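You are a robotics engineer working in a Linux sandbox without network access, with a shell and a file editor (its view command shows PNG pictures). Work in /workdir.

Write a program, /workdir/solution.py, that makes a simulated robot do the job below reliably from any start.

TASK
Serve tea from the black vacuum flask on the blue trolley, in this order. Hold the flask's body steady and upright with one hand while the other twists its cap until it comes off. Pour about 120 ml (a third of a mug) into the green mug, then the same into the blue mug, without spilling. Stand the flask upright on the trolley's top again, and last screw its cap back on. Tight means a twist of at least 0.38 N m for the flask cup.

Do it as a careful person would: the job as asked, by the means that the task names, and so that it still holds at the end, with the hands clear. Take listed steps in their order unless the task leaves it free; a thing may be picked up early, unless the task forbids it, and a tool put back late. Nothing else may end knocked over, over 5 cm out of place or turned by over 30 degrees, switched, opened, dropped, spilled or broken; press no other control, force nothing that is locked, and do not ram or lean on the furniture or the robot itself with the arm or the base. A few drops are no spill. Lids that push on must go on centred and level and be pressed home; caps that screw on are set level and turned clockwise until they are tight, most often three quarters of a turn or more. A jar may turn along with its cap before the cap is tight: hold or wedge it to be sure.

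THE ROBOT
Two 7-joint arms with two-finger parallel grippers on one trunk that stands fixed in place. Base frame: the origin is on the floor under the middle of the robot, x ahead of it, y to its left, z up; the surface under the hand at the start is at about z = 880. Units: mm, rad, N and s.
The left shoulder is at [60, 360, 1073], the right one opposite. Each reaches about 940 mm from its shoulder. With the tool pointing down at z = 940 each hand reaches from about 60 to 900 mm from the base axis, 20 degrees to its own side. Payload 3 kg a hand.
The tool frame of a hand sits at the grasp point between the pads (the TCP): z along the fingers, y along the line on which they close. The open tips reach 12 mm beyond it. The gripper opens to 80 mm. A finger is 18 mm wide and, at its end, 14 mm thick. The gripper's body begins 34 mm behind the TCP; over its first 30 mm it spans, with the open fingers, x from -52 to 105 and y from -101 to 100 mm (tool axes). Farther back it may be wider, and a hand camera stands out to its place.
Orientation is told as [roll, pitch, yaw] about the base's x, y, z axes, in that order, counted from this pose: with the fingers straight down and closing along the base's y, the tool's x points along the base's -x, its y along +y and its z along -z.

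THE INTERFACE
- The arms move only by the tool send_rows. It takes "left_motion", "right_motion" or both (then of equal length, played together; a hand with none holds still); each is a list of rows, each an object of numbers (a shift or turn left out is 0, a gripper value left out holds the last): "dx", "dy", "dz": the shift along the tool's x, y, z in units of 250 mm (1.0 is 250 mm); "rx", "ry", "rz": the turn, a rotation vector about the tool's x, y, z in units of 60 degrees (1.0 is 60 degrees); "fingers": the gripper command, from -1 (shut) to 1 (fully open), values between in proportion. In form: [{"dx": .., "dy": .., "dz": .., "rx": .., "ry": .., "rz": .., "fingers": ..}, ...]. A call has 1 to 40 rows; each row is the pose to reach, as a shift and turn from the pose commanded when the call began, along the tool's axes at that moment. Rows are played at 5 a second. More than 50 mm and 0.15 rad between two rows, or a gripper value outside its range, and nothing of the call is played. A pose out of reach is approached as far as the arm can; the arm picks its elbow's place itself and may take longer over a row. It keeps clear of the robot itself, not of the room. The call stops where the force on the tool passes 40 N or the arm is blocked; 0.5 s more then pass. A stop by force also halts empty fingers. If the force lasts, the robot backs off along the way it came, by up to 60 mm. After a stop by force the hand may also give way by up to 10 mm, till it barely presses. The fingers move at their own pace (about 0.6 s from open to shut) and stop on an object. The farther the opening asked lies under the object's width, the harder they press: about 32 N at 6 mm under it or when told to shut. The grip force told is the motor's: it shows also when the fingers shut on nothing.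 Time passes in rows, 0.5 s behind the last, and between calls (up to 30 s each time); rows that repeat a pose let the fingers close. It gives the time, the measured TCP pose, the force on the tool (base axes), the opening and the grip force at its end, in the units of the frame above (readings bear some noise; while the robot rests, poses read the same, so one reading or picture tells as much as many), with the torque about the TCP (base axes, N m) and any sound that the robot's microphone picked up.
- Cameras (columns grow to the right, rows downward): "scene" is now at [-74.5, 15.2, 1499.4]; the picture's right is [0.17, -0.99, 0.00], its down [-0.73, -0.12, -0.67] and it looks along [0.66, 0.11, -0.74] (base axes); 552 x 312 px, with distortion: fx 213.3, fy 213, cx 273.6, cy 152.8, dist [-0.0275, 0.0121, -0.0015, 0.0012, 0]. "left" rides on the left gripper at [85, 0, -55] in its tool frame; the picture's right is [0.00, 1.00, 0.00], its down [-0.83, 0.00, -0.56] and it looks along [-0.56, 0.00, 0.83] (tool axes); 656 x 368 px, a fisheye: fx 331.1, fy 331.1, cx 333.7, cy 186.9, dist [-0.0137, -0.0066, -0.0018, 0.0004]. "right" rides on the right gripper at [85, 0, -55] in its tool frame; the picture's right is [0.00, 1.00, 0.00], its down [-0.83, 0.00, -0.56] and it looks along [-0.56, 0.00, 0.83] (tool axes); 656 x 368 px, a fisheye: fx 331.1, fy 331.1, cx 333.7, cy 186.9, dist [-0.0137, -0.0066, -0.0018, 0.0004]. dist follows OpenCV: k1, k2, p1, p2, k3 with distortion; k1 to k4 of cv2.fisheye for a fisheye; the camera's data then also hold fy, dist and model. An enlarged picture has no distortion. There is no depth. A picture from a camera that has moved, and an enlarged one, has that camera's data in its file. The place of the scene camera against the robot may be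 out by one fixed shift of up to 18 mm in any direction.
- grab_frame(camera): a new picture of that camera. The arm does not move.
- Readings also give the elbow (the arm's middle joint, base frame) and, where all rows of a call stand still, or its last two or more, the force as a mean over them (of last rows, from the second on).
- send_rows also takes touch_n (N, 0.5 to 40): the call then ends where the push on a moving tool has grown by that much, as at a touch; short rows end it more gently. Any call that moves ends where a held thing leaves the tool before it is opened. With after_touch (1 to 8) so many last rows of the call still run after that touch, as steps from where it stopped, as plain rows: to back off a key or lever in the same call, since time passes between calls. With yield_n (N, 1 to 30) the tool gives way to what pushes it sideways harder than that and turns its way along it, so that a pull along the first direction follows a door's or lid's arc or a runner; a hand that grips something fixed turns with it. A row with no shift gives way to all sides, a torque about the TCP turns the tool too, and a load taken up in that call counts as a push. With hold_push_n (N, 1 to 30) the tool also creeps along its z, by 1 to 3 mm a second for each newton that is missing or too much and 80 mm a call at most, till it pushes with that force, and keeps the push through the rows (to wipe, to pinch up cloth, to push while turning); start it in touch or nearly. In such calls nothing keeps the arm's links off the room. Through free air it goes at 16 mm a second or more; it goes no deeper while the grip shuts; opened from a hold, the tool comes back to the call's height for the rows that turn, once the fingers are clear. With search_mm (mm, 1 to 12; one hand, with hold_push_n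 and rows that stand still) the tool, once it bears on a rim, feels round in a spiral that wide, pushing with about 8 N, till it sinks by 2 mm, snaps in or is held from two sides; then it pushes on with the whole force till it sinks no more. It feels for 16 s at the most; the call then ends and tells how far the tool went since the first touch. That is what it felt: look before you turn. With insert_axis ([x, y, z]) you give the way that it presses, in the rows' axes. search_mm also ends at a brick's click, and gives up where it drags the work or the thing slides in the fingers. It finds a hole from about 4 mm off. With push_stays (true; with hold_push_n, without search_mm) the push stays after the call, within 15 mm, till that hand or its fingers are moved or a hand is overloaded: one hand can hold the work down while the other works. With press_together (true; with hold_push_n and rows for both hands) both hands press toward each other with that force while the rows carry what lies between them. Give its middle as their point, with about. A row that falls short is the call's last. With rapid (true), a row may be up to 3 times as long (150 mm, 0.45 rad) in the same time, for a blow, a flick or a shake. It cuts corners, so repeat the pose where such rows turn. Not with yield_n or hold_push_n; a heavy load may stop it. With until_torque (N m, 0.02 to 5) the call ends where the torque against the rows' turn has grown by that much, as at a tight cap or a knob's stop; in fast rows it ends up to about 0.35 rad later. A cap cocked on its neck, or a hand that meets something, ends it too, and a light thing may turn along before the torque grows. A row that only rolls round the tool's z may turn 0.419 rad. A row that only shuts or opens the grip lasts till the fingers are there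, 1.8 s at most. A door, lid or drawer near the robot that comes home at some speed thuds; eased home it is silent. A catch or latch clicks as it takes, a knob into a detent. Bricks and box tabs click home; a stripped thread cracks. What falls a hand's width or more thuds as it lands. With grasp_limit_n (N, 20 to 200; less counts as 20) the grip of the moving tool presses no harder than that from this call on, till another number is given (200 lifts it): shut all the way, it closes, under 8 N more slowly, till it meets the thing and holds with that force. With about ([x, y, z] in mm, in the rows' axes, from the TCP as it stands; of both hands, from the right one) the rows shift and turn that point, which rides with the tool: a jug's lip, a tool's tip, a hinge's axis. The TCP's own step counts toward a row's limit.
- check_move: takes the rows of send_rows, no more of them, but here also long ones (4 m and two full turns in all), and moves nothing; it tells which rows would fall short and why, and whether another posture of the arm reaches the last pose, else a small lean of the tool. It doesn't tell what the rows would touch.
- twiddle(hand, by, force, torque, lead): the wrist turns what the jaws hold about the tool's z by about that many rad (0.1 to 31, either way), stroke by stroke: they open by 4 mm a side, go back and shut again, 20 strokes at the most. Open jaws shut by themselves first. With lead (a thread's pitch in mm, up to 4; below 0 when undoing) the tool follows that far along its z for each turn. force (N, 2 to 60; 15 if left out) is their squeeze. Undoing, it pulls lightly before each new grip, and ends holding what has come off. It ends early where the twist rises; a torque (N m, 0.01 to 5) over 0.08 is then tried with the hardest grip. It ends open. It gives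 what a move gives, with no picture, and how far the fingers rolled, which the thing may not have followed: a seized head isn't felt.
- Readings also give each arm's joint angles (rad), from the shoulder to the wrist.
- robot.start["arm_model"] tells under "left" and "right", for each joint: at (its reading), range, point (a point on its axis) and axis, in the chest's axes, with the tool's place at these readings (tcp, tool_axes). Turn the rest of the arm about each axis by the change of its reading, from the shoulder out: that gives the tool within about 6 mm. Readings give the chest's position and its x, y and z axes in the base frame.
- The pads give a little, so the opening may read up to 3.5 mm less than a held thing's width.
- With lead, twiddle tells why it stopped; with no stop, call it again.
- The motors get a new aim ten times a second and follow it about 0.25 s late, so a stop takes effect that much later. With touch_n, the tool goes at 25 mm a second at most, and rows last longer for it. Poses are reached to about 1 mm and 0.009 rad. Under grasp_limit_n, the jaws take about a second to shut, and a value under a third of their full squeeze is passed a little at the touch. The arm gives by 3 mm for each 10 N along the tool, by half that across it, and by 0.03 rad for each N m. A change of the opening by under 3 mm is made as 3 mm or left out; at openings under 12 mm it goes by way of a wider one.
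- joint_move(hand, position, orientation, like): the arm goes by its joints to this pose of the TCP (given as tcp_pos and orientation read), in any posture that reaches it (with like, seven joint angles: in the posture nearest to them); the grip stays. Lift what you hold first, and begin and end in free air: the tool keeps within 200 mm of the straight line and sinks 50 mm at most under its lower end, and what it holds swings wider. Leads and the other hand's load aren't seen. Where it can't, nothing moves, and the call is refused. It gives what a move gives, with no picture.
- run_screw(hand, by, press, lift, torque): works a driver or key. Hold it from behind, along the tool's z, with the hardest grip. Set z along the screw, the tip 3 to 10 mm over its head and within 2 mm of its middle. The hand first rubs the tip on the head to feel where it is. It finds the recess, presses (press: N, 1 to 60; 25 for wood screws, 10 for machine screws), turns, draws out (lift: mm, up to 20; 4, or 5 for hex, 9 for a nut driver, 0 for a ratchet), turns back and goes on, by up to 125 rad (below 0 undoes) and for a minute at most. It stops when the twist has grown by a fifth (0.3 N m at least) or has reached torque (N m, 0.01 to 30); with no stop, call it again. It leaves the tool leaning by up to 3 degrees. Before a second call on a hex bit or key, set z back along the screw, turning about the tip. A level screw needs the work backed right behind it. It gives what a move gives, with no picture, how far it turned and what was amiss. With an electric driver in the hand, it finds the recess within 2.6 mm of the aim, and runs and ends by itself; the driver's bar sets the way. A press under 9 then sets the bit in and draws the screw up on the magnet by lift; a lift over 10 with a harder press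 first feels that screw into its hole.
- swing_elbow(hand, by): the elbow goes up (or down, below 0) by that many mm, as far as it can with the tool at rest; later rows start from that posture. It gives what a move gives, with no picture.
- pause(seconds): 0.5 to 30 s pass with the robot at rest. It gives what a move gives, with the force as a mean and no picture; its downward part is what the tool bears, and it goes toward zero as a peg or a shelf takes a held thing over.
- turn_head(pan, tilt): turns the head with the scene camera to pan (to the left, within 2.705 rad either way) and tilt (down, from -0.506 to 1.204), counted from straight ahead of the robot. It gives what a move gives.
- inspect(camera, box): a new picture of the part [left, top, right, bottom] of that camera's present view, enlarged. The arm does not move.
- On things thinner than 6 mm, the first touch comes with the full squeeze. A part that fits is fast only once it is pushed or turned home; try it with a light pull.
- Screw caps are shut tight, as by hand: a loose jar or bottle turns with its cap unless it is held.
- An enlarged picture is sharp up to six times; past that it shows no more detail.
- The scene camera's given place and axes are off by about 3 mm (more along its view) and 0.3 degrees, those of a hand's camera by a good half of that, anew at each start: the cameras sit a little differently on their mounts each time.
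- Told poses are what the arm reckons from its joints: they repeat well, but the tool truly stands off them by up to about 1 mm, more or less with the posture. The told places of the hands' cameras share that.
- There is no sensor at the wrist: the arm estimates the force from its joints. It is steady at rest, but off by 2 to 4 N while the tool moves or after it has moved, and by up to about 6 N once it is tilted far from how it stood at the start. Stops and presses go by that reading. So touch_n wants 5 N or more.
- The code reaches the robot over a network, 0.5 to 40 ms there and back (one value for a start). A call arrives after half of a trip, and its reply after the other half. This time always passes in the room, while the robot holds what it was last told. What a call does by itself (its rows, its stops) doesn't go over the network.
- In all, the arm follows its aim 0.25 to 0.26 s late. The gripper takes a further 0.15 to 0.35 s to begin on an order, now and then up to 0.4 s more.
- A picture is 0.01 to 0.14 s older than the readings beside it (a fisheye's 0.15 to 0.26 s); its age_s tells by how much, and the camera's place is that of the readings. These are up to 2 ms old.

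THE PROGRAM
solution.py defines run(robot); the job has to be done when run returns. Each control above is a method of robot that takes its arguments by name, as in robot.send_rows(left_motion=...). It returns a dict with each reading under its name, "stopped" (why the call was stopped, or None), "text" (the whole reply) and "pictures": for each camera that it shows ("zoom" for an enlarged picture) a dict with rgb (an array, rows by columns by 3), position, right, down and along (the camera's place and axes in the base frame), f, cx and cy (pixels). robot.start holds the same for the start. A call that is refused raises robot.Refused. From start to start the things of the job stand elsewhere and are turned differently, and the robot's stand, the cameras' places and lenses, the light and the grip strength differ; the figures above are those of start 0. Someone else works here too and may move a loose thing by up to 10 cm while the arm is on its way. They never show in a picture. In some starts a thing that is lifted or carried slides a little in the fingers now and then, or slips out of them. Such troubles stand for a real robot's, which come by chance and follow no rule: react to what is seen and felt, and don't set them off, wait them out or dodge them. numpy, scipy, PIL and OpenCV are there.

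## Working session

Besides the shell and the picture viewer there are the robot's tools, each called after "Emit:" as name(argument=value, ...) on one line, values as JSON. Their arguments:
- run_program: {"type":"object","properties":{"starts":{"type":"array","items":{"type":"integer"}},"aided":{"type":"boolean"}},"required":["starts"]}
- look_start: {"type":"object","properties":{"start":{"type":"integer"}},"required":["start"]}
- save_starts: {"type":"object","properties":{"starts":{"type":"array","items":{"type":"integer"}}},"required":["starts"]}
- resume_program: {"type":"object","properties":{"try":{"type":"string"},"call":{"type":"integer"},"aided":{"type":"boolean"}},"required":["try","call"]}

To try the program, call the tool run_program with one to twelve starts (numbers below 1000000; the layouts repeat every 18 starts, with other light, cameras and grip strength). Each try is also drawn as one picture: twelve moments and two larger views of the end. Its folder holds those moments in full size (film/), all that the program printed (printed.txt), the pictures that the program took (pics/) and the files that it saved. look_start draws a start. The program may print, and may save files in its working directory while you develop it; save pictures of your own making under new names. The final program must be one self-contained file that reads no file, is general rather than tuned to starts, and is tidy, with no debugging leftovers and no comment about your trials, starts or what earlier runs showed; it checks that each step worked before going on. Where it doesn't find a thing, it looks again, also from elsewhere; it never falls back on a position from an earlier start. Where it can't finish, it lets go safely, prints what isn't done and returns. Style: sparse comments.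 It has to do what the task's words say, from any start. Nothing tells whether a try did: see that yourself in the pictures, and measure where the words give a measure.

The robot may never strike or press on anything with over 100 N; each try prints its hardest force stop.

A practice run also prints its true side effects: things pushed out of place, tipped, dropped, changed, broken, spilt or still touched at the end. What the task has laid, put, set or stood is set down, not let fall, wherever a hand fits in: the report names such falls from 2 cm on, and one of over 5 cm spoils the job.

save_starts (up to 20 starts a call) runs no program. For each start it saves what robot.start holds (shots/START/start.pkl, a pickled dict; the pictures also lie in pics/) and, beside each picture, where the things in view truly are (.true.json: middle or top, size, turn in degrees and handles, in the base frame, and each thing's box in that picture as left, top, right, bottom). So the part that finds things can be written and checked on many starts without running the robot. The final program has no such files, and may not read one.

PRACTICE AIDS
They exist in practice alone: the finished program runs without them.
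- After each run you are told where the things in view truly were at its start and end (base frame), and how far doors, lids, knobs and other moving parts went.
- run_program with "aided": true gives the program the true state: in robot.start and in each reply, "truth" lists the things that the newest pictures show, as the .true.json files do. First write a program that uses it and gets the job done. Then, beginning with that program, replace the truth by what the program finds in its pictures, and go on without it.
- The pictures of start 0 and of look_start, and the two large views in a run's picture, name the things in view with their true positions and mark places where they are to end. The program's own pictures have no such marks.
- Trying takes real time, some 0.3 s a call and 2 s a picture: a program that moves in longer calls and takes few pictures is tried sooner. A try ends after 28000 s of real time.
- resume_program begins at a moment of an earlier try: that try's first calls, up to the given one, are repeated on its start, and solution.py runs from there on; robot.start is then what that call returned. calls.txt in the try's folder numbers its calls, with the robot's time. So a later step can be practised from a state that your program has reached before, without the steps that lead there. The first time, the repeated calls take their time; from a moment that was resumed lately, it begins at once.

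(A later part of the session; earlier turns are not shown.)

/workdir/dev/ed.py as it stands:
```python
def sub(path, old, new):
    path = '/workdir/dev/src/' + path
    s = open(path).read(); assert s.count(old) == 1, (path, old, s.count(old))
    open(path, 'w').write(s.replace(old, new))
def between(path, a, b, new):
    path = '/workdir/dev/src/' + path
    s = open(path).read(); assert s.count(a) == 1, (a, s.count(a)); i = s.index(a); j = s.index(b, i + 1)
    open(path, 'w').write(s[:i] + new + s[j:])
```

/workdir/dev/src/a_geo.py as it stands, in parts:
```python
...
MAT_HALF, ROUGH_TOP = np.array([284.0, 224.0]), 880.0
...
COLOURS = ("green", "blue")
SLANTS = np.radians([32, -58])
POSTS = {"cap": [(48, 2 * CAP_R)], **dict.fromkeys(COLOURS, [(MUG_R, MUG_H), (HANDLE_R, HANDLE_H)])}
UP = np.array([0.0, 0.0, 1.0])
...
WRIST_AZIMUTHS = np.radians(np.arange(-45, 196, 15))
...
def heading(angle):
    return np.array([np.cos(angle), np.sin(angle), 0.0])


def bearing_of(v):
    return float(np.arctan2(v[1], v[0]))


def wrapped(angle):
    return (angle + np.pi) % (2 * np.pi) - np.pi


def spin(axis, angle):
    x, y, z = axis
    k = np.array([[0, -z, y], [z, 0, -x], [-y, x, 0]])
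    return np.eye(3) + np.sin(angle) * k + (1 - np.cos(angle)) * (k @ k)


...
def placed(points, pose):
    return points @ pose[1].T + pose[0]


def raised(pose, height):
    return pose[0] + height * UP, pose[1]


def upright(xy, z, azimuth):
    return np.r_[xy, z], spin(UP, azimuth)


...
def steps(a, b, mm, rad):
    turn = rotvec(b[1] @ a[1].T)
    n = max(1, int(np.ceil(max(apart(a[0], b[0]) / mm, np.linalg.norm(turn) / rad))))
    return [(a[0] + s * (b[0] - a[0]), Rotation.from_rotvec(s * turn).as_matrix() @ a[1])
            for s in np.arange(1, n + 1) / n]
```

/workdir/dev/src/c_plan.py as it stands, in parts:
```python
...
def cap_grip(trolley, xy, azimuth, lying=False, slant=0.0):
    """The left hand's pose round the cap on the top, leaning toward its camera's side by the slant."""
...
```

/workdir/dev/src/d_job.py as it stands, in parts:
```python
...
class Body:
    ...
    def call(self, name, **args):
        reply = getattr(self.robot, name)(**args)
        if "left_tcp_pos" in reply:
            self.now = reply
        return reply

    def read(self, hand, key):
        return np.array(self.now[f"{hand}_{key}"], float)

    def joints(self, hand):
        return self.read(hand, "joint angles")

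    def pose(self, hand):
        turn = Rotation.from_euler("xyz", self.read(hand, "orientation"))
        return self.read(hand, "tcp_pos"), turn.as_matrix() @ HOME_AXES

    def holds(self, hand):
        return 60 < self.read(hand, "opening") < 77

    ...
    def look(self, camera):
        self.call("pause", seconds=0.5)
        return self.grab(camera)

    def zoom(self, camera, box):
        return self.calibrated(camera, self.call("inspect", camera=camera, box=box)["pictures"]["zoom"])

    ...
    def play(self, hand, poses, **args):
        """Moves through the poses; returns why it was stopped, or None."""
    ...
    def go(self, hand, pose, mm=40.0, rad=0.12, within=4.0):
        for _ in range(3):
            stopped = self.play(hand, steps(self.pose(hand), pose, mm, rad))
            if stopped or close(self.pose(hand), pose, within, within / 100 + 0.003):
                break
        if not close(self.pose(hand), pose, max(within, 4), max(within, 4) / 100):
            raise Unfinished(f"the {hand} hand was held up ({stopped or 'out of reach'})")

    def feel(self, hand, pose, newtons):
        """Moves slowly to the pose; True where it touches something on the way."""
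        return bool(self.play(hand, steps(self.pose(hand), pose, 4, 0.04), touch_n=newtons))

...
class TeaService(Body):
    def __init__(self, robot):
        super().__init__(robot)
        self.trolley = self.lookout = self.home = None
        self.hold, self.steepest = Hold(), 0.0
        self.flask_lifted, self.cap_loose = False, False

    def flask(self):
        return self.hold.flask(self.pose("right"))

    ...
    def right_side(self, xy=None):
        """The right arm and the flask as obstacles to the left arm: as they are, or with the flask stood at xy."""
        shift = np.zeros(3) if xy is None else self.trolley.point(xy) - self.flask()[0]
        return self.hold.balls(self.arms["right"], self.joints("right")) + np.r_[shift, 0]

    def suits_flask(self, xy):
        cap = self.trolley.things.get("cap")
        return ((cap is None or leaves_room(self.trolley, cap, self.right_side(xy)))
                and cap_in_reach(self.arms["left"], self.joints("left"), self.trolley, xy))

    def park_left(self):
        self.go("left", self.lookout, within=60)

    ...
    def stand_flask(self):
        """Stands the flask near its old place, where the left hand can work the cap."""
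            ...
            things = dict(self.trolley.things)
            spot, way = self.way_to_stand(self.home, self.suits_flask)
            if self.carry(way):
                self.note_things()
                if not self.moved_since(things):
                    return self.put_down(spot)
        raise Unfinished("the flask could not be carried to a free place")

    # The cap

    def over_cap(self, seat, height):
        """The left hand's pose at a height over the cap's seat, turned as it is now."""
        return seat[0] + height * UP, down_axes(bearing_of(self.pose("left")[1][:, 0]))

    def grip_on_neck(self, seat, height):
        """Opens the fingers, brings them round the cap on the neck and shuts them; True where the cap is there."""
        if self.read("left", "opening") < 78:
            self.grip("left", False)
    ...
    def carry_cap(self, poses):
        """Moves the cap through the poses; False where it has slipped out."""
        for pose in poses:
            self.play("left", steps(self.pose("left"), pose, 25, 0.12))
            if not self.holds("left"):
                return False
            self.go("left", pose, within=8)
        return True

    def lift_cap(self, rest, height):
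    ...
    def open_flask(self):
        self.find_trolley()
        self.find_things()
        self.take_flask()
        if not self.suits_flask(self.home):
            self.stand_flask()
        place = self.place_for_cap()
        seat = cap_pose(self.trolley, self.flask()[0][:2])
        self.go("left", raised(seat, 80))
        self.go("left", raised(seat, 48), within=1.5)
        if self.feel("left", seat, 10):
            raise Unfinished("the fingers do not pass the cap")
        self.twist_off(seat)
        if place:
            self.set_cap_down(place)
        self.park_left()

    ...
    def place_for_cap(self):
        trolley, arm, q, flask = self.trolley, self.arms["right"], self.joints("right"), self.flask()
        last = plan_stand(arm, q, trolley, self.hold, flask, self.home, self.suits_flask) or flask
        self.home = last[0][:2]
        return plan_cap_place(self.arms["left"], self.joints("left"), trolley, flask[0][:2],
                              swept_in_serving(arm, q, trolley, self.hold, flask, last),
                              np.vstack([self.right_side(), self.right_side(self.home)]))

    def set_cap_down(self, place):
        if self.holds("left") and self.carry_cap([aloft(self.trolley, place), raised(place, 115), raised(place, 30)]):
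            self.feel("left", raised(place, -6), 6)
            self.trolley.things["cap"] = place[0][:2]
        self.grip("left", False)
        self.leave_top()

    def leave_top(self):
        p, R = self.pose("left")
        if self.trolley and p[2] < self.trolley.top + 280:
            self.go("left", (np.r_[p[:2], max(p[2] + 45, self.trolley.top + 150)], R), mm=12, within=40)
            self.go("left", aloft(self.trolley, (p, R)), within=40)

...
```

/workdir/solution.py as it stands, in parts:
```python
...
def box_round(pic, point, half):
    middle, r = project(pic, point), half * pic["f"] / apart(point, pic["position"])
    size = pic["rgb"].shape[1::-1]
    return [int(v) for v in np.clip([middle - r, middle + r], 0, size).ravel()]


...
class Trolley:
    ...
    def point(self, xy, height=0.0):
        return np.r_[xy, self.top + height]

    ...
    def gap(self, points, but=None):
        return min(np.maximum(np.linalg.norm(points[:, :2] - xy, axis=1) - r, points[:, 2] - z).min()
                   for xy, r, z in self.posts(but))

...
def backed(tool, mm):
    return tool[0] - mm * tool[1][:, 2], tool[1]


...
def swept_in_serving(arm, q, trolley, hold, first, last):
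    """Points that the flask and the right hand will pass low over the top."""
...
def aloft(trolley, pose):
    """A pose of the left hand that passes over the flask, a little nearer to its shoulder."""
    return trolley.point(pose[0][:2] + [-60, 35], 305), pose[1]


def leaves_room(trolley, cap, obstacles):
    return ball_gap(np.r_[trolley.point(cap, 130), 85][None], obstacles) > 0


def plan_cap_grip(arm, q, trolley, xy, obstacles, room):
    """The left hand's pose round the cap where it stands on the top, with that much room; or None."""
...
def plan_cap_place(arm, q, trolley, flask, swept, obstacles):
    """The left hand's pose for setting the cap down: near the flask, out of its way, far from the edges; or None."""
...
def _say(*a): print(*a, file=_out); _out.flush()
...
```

```bash
cd /workdir/dev; python3 - <<'E'
from ed import *
sub('a_geo.py','np.radians([32, -58])','np.radians([28, -40])')
sub('d_job.py','''        if not self.suits_flask(self.home):
            self.stand_flask()
        place = self.place_for_cap()
''','''        if not self.suits_flask(self.home):
            self.stand_flask()
        place = self.place_for_cap() or self.make_room() and self.place_for_cap()
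''')
sub('d_job.py','''    # The cap
''','''    def make_room(self):
        """Stands the flask in the near right corner, out of the left hand's way; False where that is done already."""
        if self.in_corner:
            return False
        self.in_corner = True
        self.home = placed(np.r_[55 - MAT_HALF, 0], upright(self.trolley.centre, 0, self.trolley.turn))[:2]
        self.stand_flask()
        return True

    # The cap
''')
sub('d_job.py','self.flask_lifted, self.cap_loose = False, False','self.flask_lifted = self.in_corner = self.cap_loose = False')
sub('d_job.py','''        return plan_cap_place(self.arms["left"], self.joints("left"), trolley, flask[0][:2],
                              swept_in_serving(arm, q, trolley, self.hold, flask, last),
                              np.vstack([self.right_side(), self.right_side(self.home)]))
''','''        place = plan_cap_place(self.arms["left"], self.joints("left"), trolley, flask[0][:2],
                               swept_in_serving(arm, q, trolley, self.hold, flask, last),
                               np.vstack([self.right_side(), self.right_side(self.home)]))
        return place and cap_grip(trolley, *place)
''')
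between('d_job.py','    def set_cap_down','    def leave_top','''    def lower_cap(self, place):
        """Carries the cap to a place on the top and opens the fingers; False where it has slipped out on the way."""
        there = self.carry_cap([aloft(self.trolley, place), raised(place, 115), raised(place, 30)])
        if there:
            self.feel("left", raised(place, -6), 6)
            self.trolley.things["cap"] = place[0][:2]
        self.grip("left", False)
        return there

    def set_cap_down(self, place):
        self.lower_cap(place)
        self.leave_top()

    def tip_cap(self, xy, azimuth, lying, slants):
        """Gives the held cap a quarter turn: it is set down, taken aslant, leant past its balance and let go."""
        rest, take, leave = (cap_grip(self.trolley, xy, azimuth, lying, slant) for slant in (0, *slants))
        if self.lower_cap(rest):
            self.go("left", backed(rest, 12), mm=8)
            self.go("left", backed(take, 12), mm=8, rad=0.08)
            self.feel("left", take, 8)
            self.grip("left", True)
            over = self.trolley.point(xy, 85)
            if self.carry_cap([(over, take[1]), (over, leave[1])]):
                self.feel("left", (over - 35 * UP, leave[1]), 6)
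            self.grip("left", False)
            self.go("left", backed(self.pose("left"), 45), mm=10)
            self.go("left", raised(rest, 115), mm=20)
        self.leave_top()

''')
sub('d_job.py','''        for pose in poses:
            self.play("left", steps(self.pose("left"), pose, 25, 0.12))
            if not self.holds("left"):
                return False
            self.go("left", pose, within=8)
        return True
''','''        for pose in poses:
            if self.holds("left"):
                self.play("left", steps(self.pose("left"), pose, 25, 0.12))
            if self.holds("left"):
                self.go("left", pose, within=8)
        return self.holds("left")
''')
E
cat > e11.py <<'E'


def run(robot):
    import json
    job = TeaService(robot); job.open_flask(); tr = job.trolley
    rng = np.random.default_rng(int(abs(tr.top * 1000)) % 10000)
    job.make_room()
    def truth():
        for cam in ('left', 'scene'):
            r = job.call('grab_frame', camera=cam)
            T = [t for t in r.get('truth') or [] if t['name'] == 'flask cup']
            if T: return T[0]
    data = []
    def shoot(kind, axis, T, zoom):
        pic = job.look('left')
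        data.append((kind, axis, T, pic, job.pose('left'), job.flask()[0], dict(tr.things), tr.centre, tr.turn, tr.top))
        if zoom:
            z = job.zoom('left', box_round(pic, np.array(T['centre']) + np.r_[rng.uniform(-15, 15, 2), 0], 90))
            data.append((kind + 'zoom', axis, T, z, job.pose('left'), job.flask()[0], dict(tr.things), tr.centre, tr.turn, tr.top))
    axis = UP
    try:
        for n in range(8):
            job.park_left(); T = truth(); _say('STATE', n, axis, T)
            xy = np.array(T['centre'][:2]); tr.things['cap'] = xy
            lying = 45 < T['tilt'] < 135
            if not lying: axis = UP if T['tilt'] < 45 else -UP
            shoot('look', axis, T, True)
            az = wrapped(bearing_of(axis) + np.array([0, np.pi])) if lying else rng.permutation(WRIST_AZIMUTHS)[:5]
            arm = job.arms['left']
            a = plan_cap_grip(arm, job.joints('left'), tr, xy, job.right_side(), -5, az)
            if a is None and not lying: a = plan_cap_grip(arm, job.joints('left'), tr, xy, job.right_side(), -5)
            if a is None: _say('no grip'); break
            grip = cap_grip(tr, xy, a, lying)
            job.go('left', aloft(tr, grip))
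            off = np.r_[rng.uniform(-8, 8, 2), 115]
            job.go('left', (grip[0] + off, spin(UP, rng.uniform(-.2, .2)) @ grip[1]), mm=30)
            shoot('close', axis, T, False)
            job.go('left', raised(grip, 48), mm=20, within=1.5)
            if job.feel('left', grip, 10): _say('touched')
            job.grip('left', True)
            if not job.carry_cap([raised(grip, 115), aloft(tr, grip)]): break
            q = job.joints('left'); place = None
            for _ in range(400):
                p = tr.centre + rng.uniform(-1, 1, 2) * (MAT_HALF - 60)
                if leaves_room(tr, p, job.right_side()) and tr.gap(tr.point(p)[None], but='cap') > 50:
                    b = plan_cap_grip(arm, q, tr, p, job.right_side(), 8, rng.permutation(WRIST_AZIMUTHS)[:3], SLANTS)
                    if b is not None: place = p, b; break
            if place is None: _say('no place'); job.set_cap_down(grip); break
            e = heading(place[1])
            if lying:
                sense = np.sign(axis @ heading(a))
                want_up = n % 4 == 3
                slants = SLANTS if (sense > 0) == want_up else SLANTS[::-1]
            else:
                slants = SLANTS if rng.random() < .5 else SLANTS[::-1]
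                axis = -np.sign(slants[0]) * axis[2] * e
            _say('TIP', place, lying, slants)
            job.tip_cap(*place, lying, slants)
    finally:
        _pickle.dump(data, open('caps.pkl', 'wb'))
E
./mk.sh e11.py; python3 -c "import ast;ast.parse(open('/workdir/solution.py').read())"
```

```text
(no output)
```

Emit:
run_program(starts=[4,9], aided=true)

```text
start 4: the program ran to its end; ended at 511 s after 395 calls; force stops 0; side effects: hoist flask is still touched; picture: runs/023_start4/film.png
truly, at the start (base frame, mm): vacuum flask middle [350.0, -212.0, 1002.0], turned 28.0 degrees; enamel mug middle [371.0, 120.0, 923.0], turned 85.0 degrees; enamel mug middle [679.0, -34.0, 923.0], turned 152.0 degrees; hoist trolley top top [550.0, -20.0, 883.0], turned 90.0 degrees; flask cup middle [350.0, -212.0, 1102.0], turned 28.0 degrees
truly, at the end (base frame, mm): vacuum flask middle [342.0, -174.0, 1002.0], turned -2.0 degrees; enamel mug middle [371.0, 120.0, 923.0], turned 85.0 degrees; enamel mug middle [679.0, -34.0, 923.0], turned 152.0 degrees; hoist trolley top top [550.0, -20.0, 883.0], turned 90.0 degrees; flask cup middle [616.0, 144.0, 914.0], turned 131.0 degrees

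start 9: the program ran to its end; ended at 506 s after 394 calls; force stops 0; side effects: hoist flask is still touched; picture: runs/023_start9/film.png
truly, at the start (base frame, mm): vacuum flask middle [432.0, -56.0, 1002.0], turned 25.0 degrees; enamel mug middle [687.0, 109.0, 923.0], turned -39.0 degrees; enamel mug middle [722.0, -116.0, 923.0], turned -139.0 degrees; hoist trolley top top [650.0, -20.0, 883.0], turned 90.0 degrees; flask cup middle [432.0, -56.0, 1102.0], turned 25.0 degrees
truly, at the end (base frame, mm): vacuum flask middle [438.0, -171.0, 1002.0], turned 14.0 degrees; enamel mug middle [687.0, 109.0, 923.0], turned -39.0 degrees; enamel mug middle [722.0, -116.0, 923.0], turned -139.0 degrees; hoist trolley top top [650.0, -20.0, 883.0], turned 90.0 degrees; flask cup middle [467.0, 80.0, 914.0], turned 16.0 degrees
```

```bash
cd /workdir; for r in runs/023_start4 runs/023_start9; do grep -A400 "STATE 0" $r/dev.txt | grep -v "flask_in_hand\|HELD" | sed "s/'box.*//; s/'size.*'yaw/yaw/; s/the force on the tool changed.*/touch/" | cut -c1-190 | head -60; done
```

```text
STATE 0 [0. 0. 1.] {'name': 'flask cup', 'centre': [530.0, 30.0, 914.0], yaw': 52.0, 'tilt': 0, 'foot_top_z': [883.0, 946.0]}
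TIP (array([577.3 , 113.47]), np.float64(0.5235987755982988)) False [ 0.49 -0.7 ]
      #114 send_rows t=130.5 STOP stopped in row 10 (left hand): touch
      #124 send_rows t=144.8 STOP stopped in row 8 (left hand): touch
      #125 t=145.9 MOVED flask cup [592. 122. 928.] -> [582. 110. 918.] yaw 120.0 tilt 90; L [576.5, 112.7, 945.5] R [342.0, -178.0, 1005.8]
STATE 1 [-0.87 -0.5  -0.  ] {'name': 'flask cup', 'centre': [582.0, 110.0, 918.0], yaw': 120.0, 'tilt': 90, 'foot_top_z': [875.0, 962.0]}
TIP (array([597.86, 141.75]), np.float64(0.7853981633974483)) True [ 0.49 -0.7 ]
      #152 send_rows t=180.5 STOP stopped in row 9 (left hand): touch
      #162 send_rows t=195.1 STOP stopped in row 8 (left hand): touch
      #163 t=196.2 MOVED flask cup [598. 142. 925.] -> [589. 132. 914.] yaw -148.0 tilt 180; L [597.6, 141.0, 948.1] R [342.0, -178.2, 1005.8]
STATE 2 [-0.87 -0.5  -0.  ] {'name': 'flask cup', 'centre': [589.0, 132.0, 914.0], yaw': -148.0, 'tilt': 180, 'foot_top_z': [883.0, 946.0]}
TIP (array([615.45, 137.85]), np.float64(3.4033920413889427)) False [ 0.49 -0.7 ]
      #190 send_rows t=231.2 STOP stopped in row 9 (left hand): touch
      #200 send_rows t=245.7 STOP stopped in row 9 (left hand): touch
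      #201 t=246.8 MOVED flask cup [597. 133. 926.] -> [612. 136. 919.] yaw -75.0 tilt 90; L [615.8, 138.2, 943.1] R [342.1, -178.3, 1005.8]
STATE 3 [-0.97 -0.26  0.  ] {'name': 'flask cup', 'centre': [612.0, 136.0, 919.0], yaw': -75.0, 'tilt': 90, 'foot_top_z': [878.0, 961.0]}
TIP (array([575.88, 111.47]), np.float64(0.5235987755982988)) True [-0.7   0.49]
      #228 send_rows t=283.4 STOP stopped in row 10 (left hand): touch
      #238 send_rows t=297.9 STOP stopped in row 7 (left hand): touch
      #239 t=299.2 MOVED flask cup [575. 112. 926.] -> [587. 121. 914.] yaw -49.0 tilt 0; L [576.0, 111.6, 949.2] R [341.9, -178.4, 1006.1]
STATE 4 [-0.97 -0.26  0.  ] {'name': 'flask cup', 'centre': [587.0, 121.0, 914.0], yaw': -49.0, 'tilt': 0, 'foot_top_z': [883.0, 946.0]}
TIP (array([605.69, 132.71]), np.float64(0.2617993877991494)) False [-0.7   0.49]
      #266 send_rows t=334.9 STOP stopped in row 10 (left hand): touch
      #276 send_rows t=349.5 STOP stopped in row 9 (left hand): touch
      #277 t=350.8 MOVED flask cup [588. 128. 929.] -> [602. 133. 919.] yaw -75.0 tilt 90; L [605.4, 133.4, 945.2] R [341.9, -178.5, 1006.1]
STATE 5 [0.97 0.26 0.  ] {'name': 'flask cup', 'centre': [602.0, 133.0, 919.0], yaw': -75.0, 'tilt': 90, 'foot_top_z': [872.0, 967.0]}
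TIP (array([580.94, 140.52]), np.float64(2.356194490192345)) True [-0.7   0.49]
      #304 send_rows t=389.0 STOP stopped in row 9 (left hand): touch
      #314 send_rows t=403.6 STOP stopped in row 7 (left hand): touch
      #315 t=404.7 MOVED flask cup [581. 140. 925.] -> [570. 149. 914.] yaw 114.0 tilt 180; L [581.3, 140.6, 948.9] R [341.9, -178.7, 1006.1]
STATE 6 [0.97 0.26 0.  ] {'name': 'flask cup', 'centre': [570.0, 149.0, 914.0], yaw': 114.0, 'tilt': 180, 'foot_top_z': [883.0, 946.0]}
TIP (array([584.65, 128.15]), np.float64(0.5235987755982988)) False [-0.7   0.49]
      #342 send_rows t=438.3 STOP stopped in row 9 (left hand): touch
      #352 send_rows t=452.9 STOP stopped in row 9 (left hand): touch
      #353 t=454.0 MOVED flask cup [569. 120. 926.] -> [581. 122. 919.] yaw 121.0 tilt 90; L [585.3, 128.2, 942.7] R [342.0, -178.8, 1006.1]
STATE 7 [-0.87 -0.5  -0.  ] {'name': 'flask cup', 'centre': [581.0, 123.0, 919.0], yaw': 121.0, 'tilt': 90, 'foot_top_z': [875.0, 964.0]}
TIP (array([602.84, 137.83]), np.float64(0.2617993877991494)) True [-0.7   0.49]
      #380 send_rows t=488.9 STOP stopped in row 10 (left hand): touch
      #381 t=490.2 MOVED flask cup [603. 138. 919.] -> [602. 142. 919.] yaw 106.0 tilt 90; L [603.3, 138.6, 928.5] R [342.0, -178.9, 1006.1]
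      #390 send_rows t=503.5 STOP stopped in row 7 (left hand): touch
      #391 t=504.6 MOVED flask cup [602. 139. 926.] -> [616. 144. 914.] yaw 131.0 tilt 0; L [602.7, 138.6, 950.0] R [341.9, -179.0, 1006.0]
STATE 0 [0. 0. 1.] {'name': 'flask cup', 'centre': [452.0, 125.0, 914.0], yaw': -11.0, 'tilt': 0, 'foot_top_z': [883.0, 946.0]}
TIP (array([451.41,  84.06]), np.float64(2.0943951023931953)) False [ 0.49 -0.7 ]
      #113 send_rows t=128.3 STOP stopped in row 9 (left hand): touch
      #123 send_rows t=142.8 STOP stopped in row 9 (left hand): touch
      #124 t=143.9 MOVED flask cup [441. 102. 928.] -> [445.  86. 918.] yaw 30.0 tilt 90; L [451.2, 84.1, 944.9] R [438.1, -175.3, 1006.4]
STATE 1 [ 0.5  -0.87 -0.  ] {'name': 'flask cup', 'centre': [445.0, 86.0, 918.0], yaw': 30.0, 'tilt': 90, 'foot_top_z': [871.0, 966.0]}
TIP (array([447.42, 127.65]), np.float64(1.0471975511965976)) True [ 0.49 -0.7 ]
      #151 send_rows t=178.9 STOP stopped in row 9 (left hand): touch
      #161 send_rows t=193.2 STOP stopped in row 8 (left hand): touch
      #162 t=194.3 MOVED flask cup [448. 130. 925.] -> [441. 118. 914.] yaw -56.0 tilt 180; L [447.4, 128.3, 948.2] R [438.1, -175.5, 1006.5]
STATE 2 [ 0.5  -0.87 -0.  ] {'name': 'flask cup', 'centre': [441.0, 118.0, 914.0], yaw': -56.0, 'tilt': 180, 'foot_top_z': [883.0, 946.0]}
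TIP (array([437.27, 106.79]), np.float64(0.7853981633974483)) False [ 0.49 -0.7 ]
      #189 send_rows t=228.1 STOP stopped in row 10 (left hand): touch
      #199 send_rows t=242.6 STOP stopped in row 9 (left hand): touch
      #200 t=243.9 MOVED flask cup [451. 120. 926.] -> [438. 112. 919.] yaw -46.0 tilt 90; L [437.4, 106.2, 943.4] R [438.2, -175.7, 1006.5]
STATE 3 [0.71 0.71 0.  ] {'name': 'flask cup', 'centre': [438.0, 112.0, 919.0], yaw': -46.0, 'tilt': 90, 'foot_top_z': [873.0, 966.0]}
TIP (array([474.89,  13.92]), np.float64(0.0)) True [ 0.49 -0.7 ]
      #227 send_rows t=278.5 STOP stopped in row 10 (left hand): touch
      #237 send_rows t=292.9 STOP stopped in row 8 (left hand): touch
      #238 t=294.0 MOVED flask cup [477.  14. 926.] -> [463.  14. 914.] yaw -68.0 tilt 0; L [474.5, 14.1, 949.0] R [438.2, -176.0, 1006.7]
STATE 4 [0.71 0.71 0.  ] {'name': 'flask cup', 'centre': [463.0, 14.0, 914.0], yaw': -68.0, 'tilt': 0, 'foot_top_z': [883.0, 946.0]}
TIP (array([443.21,  62.45]), np.float64(0.7853981633974483)) False [-0.7   0.49]
      #265 send_rows t=329.1 STOP stopped in row 9 (left hand): touch
      #275 send_rows t=343.7 STOP stopped in row 9 (left hand): touch
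      #276 t=344.8 MOVED flask cup [429.  48. 928.] -> [440.  59. 919.] yaw -45.0 tilt 90; L [443.3, 62.6, 944.4] R [438.2, -176.0, 1006.7]
STATE 5 [0.71 0.71 0.  ] {'name': 'flask cup', 'centre': [440.0, 59.0, 919.0], yaw': -45.0, 'tilt': 90, 'foot_top_z': [869.0, 970.0]}
TIP (array([435.91,  61.31]), np.float64(2.356194490192345)) True [-0.7   0.49]
      #303 send_rows t=380.4 STOP stopped in row 9 (left hand): touch
      #313 send_rows t=394.7 STOP stopped in row 8 (left hand): touch
      #314 t=395.8 MOVED flask cup [438.  60. 925.] -> [428.  69. 914.] yaw 79.0 tilt 180; L [436.1, 60.7, 948.2] R [438.2, -176.2, 1006.8]
STATE 6 [0.71 0.71 0.  ] {'name': 'flask cup', 'centre': [428.0, 69.0, 914.0], yaw': 79.0, 'tilt': 180, 'foot_top_z': [883.0, 946.0]}
TIP (array([482.05,  39.92]), np.float64(-0.2617993877991494)) False [ 0.49 -0.7 ]
      #341 send_rows t=431.0 STOP stopped in row 10 (left hand): touch
      #351 send_rows t=445.3 STOP stopped in row 9 (left hand): touch
      #352 t=446.6 MOVED flask cup [502.  34. 926.] -> [487.  39. 919.] yaw 75.0 tilt 90; L [482.2, 39.7, 943.9] R [438.2, -176.4, 1006.6]
STATE 7 [ 0.97 -0.26  0.  ] {'name': 'flask cup', 'centre': [487.0, 39.0, 919.0], yaw': 75.0, 'tilt': 90, 'foot_top_z': [878.0, 961.0]}
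TIP (array([470.09,  69.63]), np.float64(1.8325957145940461)) True [-0.7   0.49]
      #379 send_rows t=484.7 STOP stopped in row 10 (left hand): touch
      #389 send_rows t=499.1 STOP stopped in row 7 (left hand): touch
      #390 t=500.4 MOVED flask cup [471.  68. 926.] -> [467.  80. 914.] yaw 16.0 tilt 0; L [469.9, 69.5, 950.4] R [438.3, -176.5, 1006.6]
```

```bash
cd /workdir/dev && wc -l src/*.py && cat src/a_geo.py
```

```text
  116 src/a_geo.py
  284 src/b_vis.py
  333 src/c_plan.py
  702 src/d_job.py
   87 src/z_spy.py
 1522 total
"""Serves tea from the vacuum flask: the right hand holds and pours, the left works the cap and watches the mugs."""
from itertools import product

import cv2
import numpy as np
from scipy.ndimage import gaussian_filter1d, map_coordinates, maximum_filter
from scipy.optimize import least_squares
from scipy.spatial import KDTree
from scipy.spatial.transform import Rotation

# Sizes in mm; heights count from a thing's foot.
MAT_HALF, ROUGH_TOP = np.array([284.0, 224.0]), 880.0
FLASK_R, FLASK_H, SHOULDER_H, NECK_R = 37.5, 238.0, 185.0, 26.0
FLASK_EDGES = [(22, FLASK_H), (25, FLASK_H), (27, 183.5), (37, 180)]
CAPPED_H, CAP_H, CAP_R, CAP_RIM_R = 250.0, 63.0, 36.0, 38.5
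MUG_R, MUG_H, HANDLE_R, HANDLE_H = 43.0, 80.0, 75.0, 74.0
RIM_R, RIM_H, BORE_R, BORE_DEPTH = 41.25, 79.2, 38.7, 73.2
GRIP_H, GRIP_DEPTH, CAP_DEPTH, CLEARANCE = 120.0, 5.5, 26.0, 17.0
PORTION, ML_PER_MM = 120.0, np.pi * BORE_R ** 2 / 1000
FIRST_TILT, LAST_TILT = 50.0, 104.0
COLOURS = ("green", "blue")
SLANTS = np.radians([28, -40])
POSTS = {"cap": [(48, 2 * CAP_R)], **dict.fromkeys(COLOURS, [(MUG_R, MUG_H), (HANDLE_R, HANDLE_H)])}

UP = np.array([0.0, 0.0, 1.0])
HOME_AXES = np.diag([-1.0, 1.0, -1.0])
CAMERA = np.array([85.0, 0.0, -55.0])
SIDE_POSTURE = np.array([0.15, 0.17, 0.08, 2.49, 1.77, 1.45, -2.67])
WRIST_CLOCKWISE, WRIST_MIDDLE, WRIST_ANTICLOCKWISE = -2.8, -1.2, 1.3
WRIST_AZIMUTHS = np.radians(np.arange(-45, 196, 15))


# Geometry. A pose is a position and a matrix whose columns are the axes.

def unit(v):
    return v / np.linalg.norm(v, axis=-1, keepdims=True)


def apart(a, b):
    return float(np.linalg.norm(a - b))


def heading(angle):
    return np.array([np.cos(angle), np.sin(angle), 0.0])


def bearing_of(v):
    return float(np.arctan2(v[1], v[0]))


def wrapped(angle):
    return (angle + np.pi) % (2 * np.pi) - np.pi


def spin(axis, angle):
    x, y, z = axis
    k = np.array([[0, -z, y], [z, 0, -x], [-y, x, 0]])
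    return np.eye(3) + np.sin(angle) * k + (1 - np.cos(angle)) * (k @ k)


def rotvec(R):
    return Rotation.from_matrix(R).as_rotvec()


def side_axes(azimuth):
    z = heading(azimuth)
    return np.c_[-UP, np.cross(z, -UP), z]


def down_axes(azimuth):
    x = heading(azimuth)
    return np.c_[x, np.cross(-UP, x), -UP]


def placed(points, pose):
    return points @ pose[1].T + pose[0]


def raised(pose, height):
    return pose[0] + height * UP, pose[1]


def upright(xy, z, azimuth):
    return np.r_[xy, z], spin(UP, azimuth)


def lattice(*values):
    return np.stack(np.meshgrid(*values, indexing="ij"), -1).reshape(-1, len(values)).astype(float)


def around(span, step):
    return np.arange(-span, span + step / 2, step)


def circle(centre, radius, angles):
    radius, angles = np.broadcast_arrays(radius, angles)
    return centre + np.stack([radius * np.cos(angles), radius * np.sin(angles), 0 * angles], -1)


def full_turn(n):
    return np.arange(n) * 2 * np.pi / n


def rings(radii_heights, n):
    return np.vstack([circle(h * UP, r, full_turn(n)) for r, h in radii_heights])


def close(a, b, mm, rad):
    return apart(a[0], b[0]) <= mm and np.linalg.norm(rotvec(b[1] @ a[1].T)) <= rad


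def steps(a, b, mm, rad):
    turn = rotvec(b[1] @ a[1].T)
    n = max(1, int(np.ceil(max(apart(a[0], b[0]) / mm, np.linalg.norm(turn) / rad))))
    return [(a[0] + s * (b[0] - a[0]), Rotation.from_rotvec(s * turn).as_matrix() @ a[1])
            for s in np.arange(1, n + 1) / n]
```

```bash
cd /workdir/dev && cat src/b_vis.py
```

```text
# Pictures

def project(pic, points):
    d = points - pic["position"]
    x, y, z = d @ pic["right"], d @ pic["down"], d @ pic["along"]
    if pic.get("model") == "fisheye":
        r = np.hypot(x, y) + 1e-9
        angle = np.arctan2(r, z)
        s = angle * np.polyval([*pic["dist"][::-1], 1], angle * angle) / r
        u, v = x * s, y * s
    else:
        u, v = x / np.maximum(z, 1e-3), y / np.maximum(z, 1e-3)
        if pic.get("model") == "radial":
            k1, k2, p1, p2, k3 = pic["dist"]
            r2 = u * u + v * v
            g = np.polyval([k3, k2, k1, 1], r2)
            u, v = u * g + 2 * p1 * u * v + p2 * (r2 + 2 * u * u), v * g + p1 * (r2 + 2 * v * v) + 2 * p2 * u * v
    return np.stack([pic["cx"] + pic["f"] * u, pic["cy"] + pic.get("fy", pic["f"]) * v], -1)


def at_height(eye, points, z):
    return eye + (points - eye) * (z - eye[2]) / (points[..., 2:] - eye[2])


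def inside(pic, px):
    return ((px > 2) & (px < np.array(pic["rgb"].shape[1::-1]) - 3)).all(-1)


def box_round(pic, point, half):
    middle, r = project(pic, point), half * pic["f"] / apart(point, pic["position"])
    size = pic["rgb"].shape[1::-1]
    return [int(v) for v in np.clip([middle - r, middle + r], 0, size).ravel()]


def sample(image, px):
    planes = image.reshape(*image.shape[:2], -1)
    where = px.reshape(-1, 2).T[::-1]
    values = [map_coordinates(planes[..., k], where, order=1, mode="nearest") for k in range(planes.shape[2])]
    return np.stack(values, -1).reshape(*px.shape[:-1], *image.shape[2:])


def peaks(score, apart_by, most):
    """Flat indices of the highest local maxima of a table."""
    found = np.flatnonzero(score == maximum_filter(score, apart_by))
    return found[np.argsort(-score.flat[found])[:most]]


def log_colours(pic, blur=0.8):
    return np.log(cv2.GaussianBlur(pic["rgb"].astype(np.float32), (0, 0), blur) + 8)


def level_view(pic, centre, half, step):
    """The picture as a map of a level square: its points, their log colours and which of them are in view."""
    side = around(half, step)
    points = (centre + lattice(side, side, [0])).reshape(len(side), len(side), 3)
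    px = project(pic, points)
    return points, sample(log_colours(pic), px), inside(pic, px)


def edge_field(pic, blur=0.9):
    """Colour gradients (rows, columns, x|y, colour) with smooth shading taken out."""
    image = np.sqrt(pic["rgb"].astype(np.float32) + 10)
    image = cv2.GaussianBlur(image, (0, 0), blur) - 0.8 * cv2.GaussianBlur(image, (0, 0), 4 * blur)
    return np.stack(np.gradient(image, axis=(0, 1))[::-1], 2)


def edge_strength(pic, field, curves, soft):
    """How clearly, from 0 to 1, an edge of the picture runs along each of the curves (..., points, 3)."""
    px = project(pic, curves)
    along = unit(np.gradient(px, axis=-2) + 1e-9)
    g = sample(field, px)
    across = np.linalg.norm(g[..., 0, :] * along[..., 1:] - g[..., 1, :] * along[..., :1], axis=-1)
    lengthwise = np.linalg.norm(g[..., 0, :] * along[..., :1] + g[..., 1, :] * along[..., 1:], axis=-1)
    clear = np.maximum(0, across - lengthwise)
    return (clear / (clear + soft) * inside(pic, px)).mean(-1)


def flanks(eye, points, axes, radius, lengths):
    """The two outline edges of cylinders as seen from the eye: (cylinder, side, length, 3)."""
    w = points - eye
    w = w - (w * axes).sum(-1, keepdims=True) * axes
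    s = np.minimum(radius / np.linalg.norm(w, axis=-1, keepdims=True), 0.99)
    back, out = -radius * s * unit(w), radius * np.sqrt(1 - s * s) * np.cross(axes, unit(w))
    ends = np.stack([points + back + out, points + back - out], -2)
    return ends[..., None, :] + lengths[:, None] * np.broadcast_to(axes, points.shape)[..., None, None, :]


def far_arcs(eye, centres, radius, spread):
    """Arcs of level circles on the side away from the eye, or with a negative radius on the near side."""
    away = np.arctan2(centres[:, 1] - eye[1], centres[:, 0] - eye[0])
    return circle(centres[:, None], radius, away[:, None] + np.linspace(-spread, spread, 15))


def mount_shift(pic, tool, opening):
    """How far a hand camera sits from its nominal place, from the edges of the pads in its picture."""
    s = np.linspace(0.12, 0.88, 10)[:, None]
    corner = np.array([11.25, opening / 2 + 7.8, -6.05])
    one = np.stack([corner + s * [0, 0, 16.7], corner + s[::-1] * [-18, 0, 0]])
    edges = np.concatenate([one, one[:, ::-1] * [1, -1, 1]])
    grey = np.sqrt(cv2.GaussianBlur(pic["rgb"].astype(np.float32).mean(2), (0, 0), 1.0) + 5)
    slope = np.dstack(np.gradient(grey)[::-1])
    best = np.zeros(3)
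    for span, step in ((7, 0.5), (0.6, 0.1)):
        shifts = best + lattice(*[around(span, step)] * 3)
        px = project(pic, placed(edges - shifts[:, None, None], tool))
        along, g = unit(px[..., -1, :] - px[..., 0, :]), sample(slope, px).mean(-2)
        clear = np.sqrt(np.maximum(g[..., 1] * along[..., 0] - g[..., 0] * along[..., 1], 0))
        k = clear.sum(1).argmax()
        best = shifts[k]
    return best if clear[k].min() > 0.5 else None


def trolley_in(pic, near, half):
    """Middle and turn of the trolley's top, from the blue rim round its mat."""
    points, colours, seen = level_view(pic, near, half, 3.0)
    blue = (np.clip(2 * (colours[..., 2] - colours[..., :2].max(-1)), 0, 1) * seen).astype(np.float32)
    side = around(384, 3.0)
    cells = lattice(side, side).reshape(len(side), len(side), 2)
    best = 0.3, None
    for turn in np.radians(around(30, 2)):
        out = (np.abs(cells @ spin(UP, turn)[:2, :2]) - MAT_HALF).max(-1)
        rim, mat = np.abs(out - 5) < 5, np.abs(out + 7) < 5
        fit = cv2.filter2D(blue, -1, (rim / rim.sum() - mat / mat.sum()).astype(np.float32), borderType=0)
        if fit.max() > best[0]:
            best = fit.max(), (points.reshape(-1, 3)[fit.argmax(), :2], turn)
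    return best[1]


def fit_rim(pic, centre):
    """Middle of a mug's rim, from the edge between its white inside and its dark lip; and the share of it seen."""
    grey = cv2.GaussianBlur(pic["rgb"].astype(np.float32).mean(2), (0, 0), 0.9)
    angles, eye = full_turn(90), pic["position"]
    for span in (7.0, 2.5):
        spokes = circle(centre, RIM_R + around(span, 0.1), angles[:, None])
        px = project(pic, spokes)
        fall = -np.gradient(sample(grey, px), axis=1) * inside(pic, px)
        strong = fall.max(1) > max(0.1, 0.2 * np.percentile(fall.max(1), 75))
        if strong.sum() < 20:
            return centre, 0.0
        edge = spokes[np.arange(len(angles)), fall.argmax(1)][strong]
        fit = least_squares(lambda c: np.linalg.norm(at_height(eye, edge, c[2]) - c, axis=1) - RIM_R,
                            centre, loss="cauchy", f_scale=span / 8)
        centre = fit.x
    return centre, float((np.abs(fit.fun) < 1.0).sum() / len(angles))


def mugs_in(pic, near, half):
    """The middles of the mugs' rims by colour, at the height of near and within half of it."""
    points, colours, seen = level_view(pic, near, half + 50, 2.0)
    light = colours.min(-1)

    def shifted(radius, angle):
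        return np.roll(light, np.round(-radius / 2 * heading(angle)[:2]).astype(int), (0, 1))
    drops = [shifted(36, a) - np.minimum(shifted(43, a), shifted(46, a)) for a in full_turn(24)]
    score = np.clip(drops, -0.2, 0.6).mean(0) * seen
    peaks = (score == maximum_filter(score, 25)) & (score > 0.25)
    found = {}
    for guess in points[peaks][np.argsort(-score[peaks])[:6]]:
        centre, share = fit_rim(pic, guess)
        px = project(pic, circle(centre, np.arange(45, 75, 2.0), full_turn(90)[:, None]))
        r, g, b = np.moveaxis(sample(log_colours(pic), px), -1, 0)
        tints = {"green": ((g - r > 0.3) & (g - b > 0.25)).mean(), "blue": ((g - r > 0.3) & (b - g > 0.3)).mean()}
        colour = max(tints, key=tints.get)
        if share > 0.5 and abs(centre[2] - near[2]) < 35 and tints[colour] > 0.005:
            found.setdefault(colour, at_height(pic["position"], centre, near[2]))
    return found


def dark_and_grey(pic, points):
    colours = sample(log_colours(pic, 1.5), project(pic, points))
    return ((colours.max(-1) < np.log(150)) & (np.ptp(colours, axis=-1) < 0.3)).mean(-1)


def flask_from_above(pic, feet):
    """Which of the feet the capped flask stands on, by its outline; or None."""
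    field, eye = edge_field(pic), pic["position"]
    for _ in range(2):
        feet = feet[dark_and_grey(pic, feet[:, None] + np.linspace(20, 235, 12)[:, None] * UP) > 0.9]
        if not len(feet):
            return None
        sides = edge_strength(pic, field, flanks(eye, feet, UP, FLASK_R - 0.5, np.linspace(15, 235, 20)), 0.1)
        crown = edge_strength(pic, field, far_arcs(eye, feet + (CAPPED_H - 4) * UP, CAP_R - 3, 1.2), 0.1)
        score = (sides.sum(1) + sides.min(1) + 2 * crown) / 5
        best = feet[score.argmax()]
        feet = best + lattice(around(6, 1), around(6, 1), [0])
    return best if score.max() > 0.55 else None


def cap_in(pic, feet):
    """Which of the feet the cap stands on, or None: its crown is a disc a little lighter than the mat."""
    field, grey = edge_field(pic, 1.4), log_colours(pic, 1.2).mean(-1)
    feet = feet[dark_and_grey(pic, feet[:, None] + rings([(26, CAP_H), (26, 0)], 6)) > 0.9]
    for _ in range(2):
        inner, outer = (sample(grey, project(pic, feet[:, None] + rings([r], 32))) for r in ((29, 62), (38.5, 57)))
        feet = feet[np.clip((inner - outer) / 0.1, -1, 1).mean(1) > 0.87]
        if not len(feet):
            return None
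        quarters = circle(feet[:, None, None] + (CAP_H - 7) * UP, CAP_R - 2, full_turn(48).reshape(4, 12))
        edges = edge_strength(pic, field, quarters, 0.04)
        score = (edges.mean(1) + edges.min(1)) / 2
        best = feet[score.argmax()]
        feet = best + lattice(around(4, 0.5), around(4, 0.5), [0])
    return best if score.max() > 0.42 else None


def flask_ahead(pic, guess, span):
    """Foot of the capped flask as a hand beside it sees it, from its edges and the black seam under the cap."""
    field, grey, eye = edge_field(pic), log_colours(pic).mean(-1), pic["position"]
    for step in (max(0.5, span / 70), 0.25):
        feet = guess + lattice(around(span, step), around(span, step), [0])
        feet = feet[np.linalg.norm((feet - eye)[:, :2], axis=1) > FLASK_R + 50]
        below, seam, above = (sample(grey, project(pic, far_arcs(eye, feet + h * UP, -FLASK_R, 0.9)))
                              for h in (SHOULDER_H - 8, SHOULDER_H - 2, SHOULDER_H + 4))
        dark = np.clip(np.minimum(below, above) - seam, 0, 0.6).mean(1) / 0.6
        feet, dark = feet[dark > 0.4], dark[dark > 0.4]
        if not len(feet):
            return None
        sides = edge_strength(pic, field, flanks(eye, feet, UP, FLASK_R, np.linspace(55, 175, 30)), 0.3)
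        score = dark * np.sqrt(sides.prod(1))
        guess, span = feet[score.argmax()], 4.0
    return guess if score.max() > 0.3 else None


def flask_in_hand(pic, tool, play):
    """Where the flask's axis passes the pads and its direction, in the tool frame; or None."""
    depths, leans = np.arange(-4, 26, 0.4), np.arange(-0.56, 0.3, 0.012)
    grid = lattice(depths, leans)
    points, axes = grid[:, :1] * UP, unit(grid[:, 1:] * UP - [1, 0, 0])
    eye = (pic["position"] - tool[0]) @ tool[1]
    edges = flanks(eye, points, axes, FLASK_R, np.linspace(-78, -18, 30))
    sides = edge_strength(pic, edge_field(pic), placed(edges, tool), 0.15)
    # Each edge fixes a plane through the camera that touches the flask; the true pair meets between the pads.
    normals = unit(np.cross(edges[:, :, 0] - eye, edges[:, :, -1] - eye))
    normals *= np.sign((normals * (points - eye)[:, None]).sum(-1, keepdims=True))
    highest, best = 0.75, None
    for i, j in product(*(peaks(side.reshape(len(depths), -1), 5, 10) for side in sides.T)):
        planes = np.array([normals[i, 0], normals[j, 1]])
        axis = unit(np.cross(*planes))
        point = np.linalg.solve([*planes, [1, 0, 0]], [*(FLASK_R + planes @ eye), 0])
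        score = sides[i, 0] + sides[j, 1] - 0.05 * ((point[1] / play) ** 2 + (axis[1] / 0.015) ** 2)
        if score > highest:
            highest, best = score, (point, -np.sign(axis[0]) * axis)
    return best


def flask_slide(pic, flask):
    """How far along its axis the flask lies off its expected place, from its lip and shoulder; or None."""
    shifts, field = lattice(around(3, 1.5), around(3, 1.5), np.arange(-40, 25)), edge_field(pic, 1.5)
    score = sum(edge_strength(pic, field, placed(shifts[:, None] + rings([edge], 24), flask), 0.15)
                for edge in FLASK_EDGES)
    return shifts[score.argmax(), 2] if score.max() > 0.7 else None


def cap_hangs_low(pic, tool):
    """Whether the far edge of the cap's top shows between the fingers."""
    arcs = circle(np.arange(-4, 16, 0.5)[:, None, None] * UP, CAP_R - 3, np.pi + np.linspace(-0.8, 0.8, 30))
    return edge_strength(pic, edge_field(pic), placed(arcs, tool), 0.15).max() > 0.5


def behind_flask(flask, eye, points):
    rays = points + np.linspace(30, 170, 15)[:, None, None] * unit(eye - points)
    x, y, h = np.moveaxis((rays - flask[0]) @ flask[1], -1, 0)
    return ((np.hypot(x, y) < np.where(h < SHOULDER_H, FLASK_R, NECK_R) + 4) & (h < FLASK_H + 4)).any(0)


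def tea_in(pic, rim, flask):
    """Millilitres in a mug, from the height at which the tea meets its far wall; None if moved or hidden."""
    (seen, share), eye = fit_rim(pic, rim), pic["position"]
    angles = bearing_of(rim - eye) + np.linspace(-0.85, 0.85, 45)
    angles = angles[~behind_flask(flask, eye, circle(rim - 44 * UP, BORE_R, angles))]
    if share < 0.35 or apart(seen[:2], rim[:2]) > 6 or len(angles) < 8:
        return None
    depths = np.arange(86, 8, -0.25)
    wall = circle(rim, BORE_R, angles) - depths[:, None, None] * UP
    red, _, blue = np.median(sample(log_colours(pic, 1.0), project(pic, wall)), axis=1).T
    tint = red - blue - np.percentile(red - blue, 15)
    brown = np.cumsum(np.clip(tint - 0.25, -0.1, 0.1))
    if brown.max() < 0.5:
        return 0.0
    first = max(0, int(brown.argmax()) - 8)
    line = depths[first + gaussian_filter1d(blue, 2, order=1)[first:first + 40].argmax()]
    return max(1.0, float(BORE_DEPTH - line) * ML_PER_MM)
```

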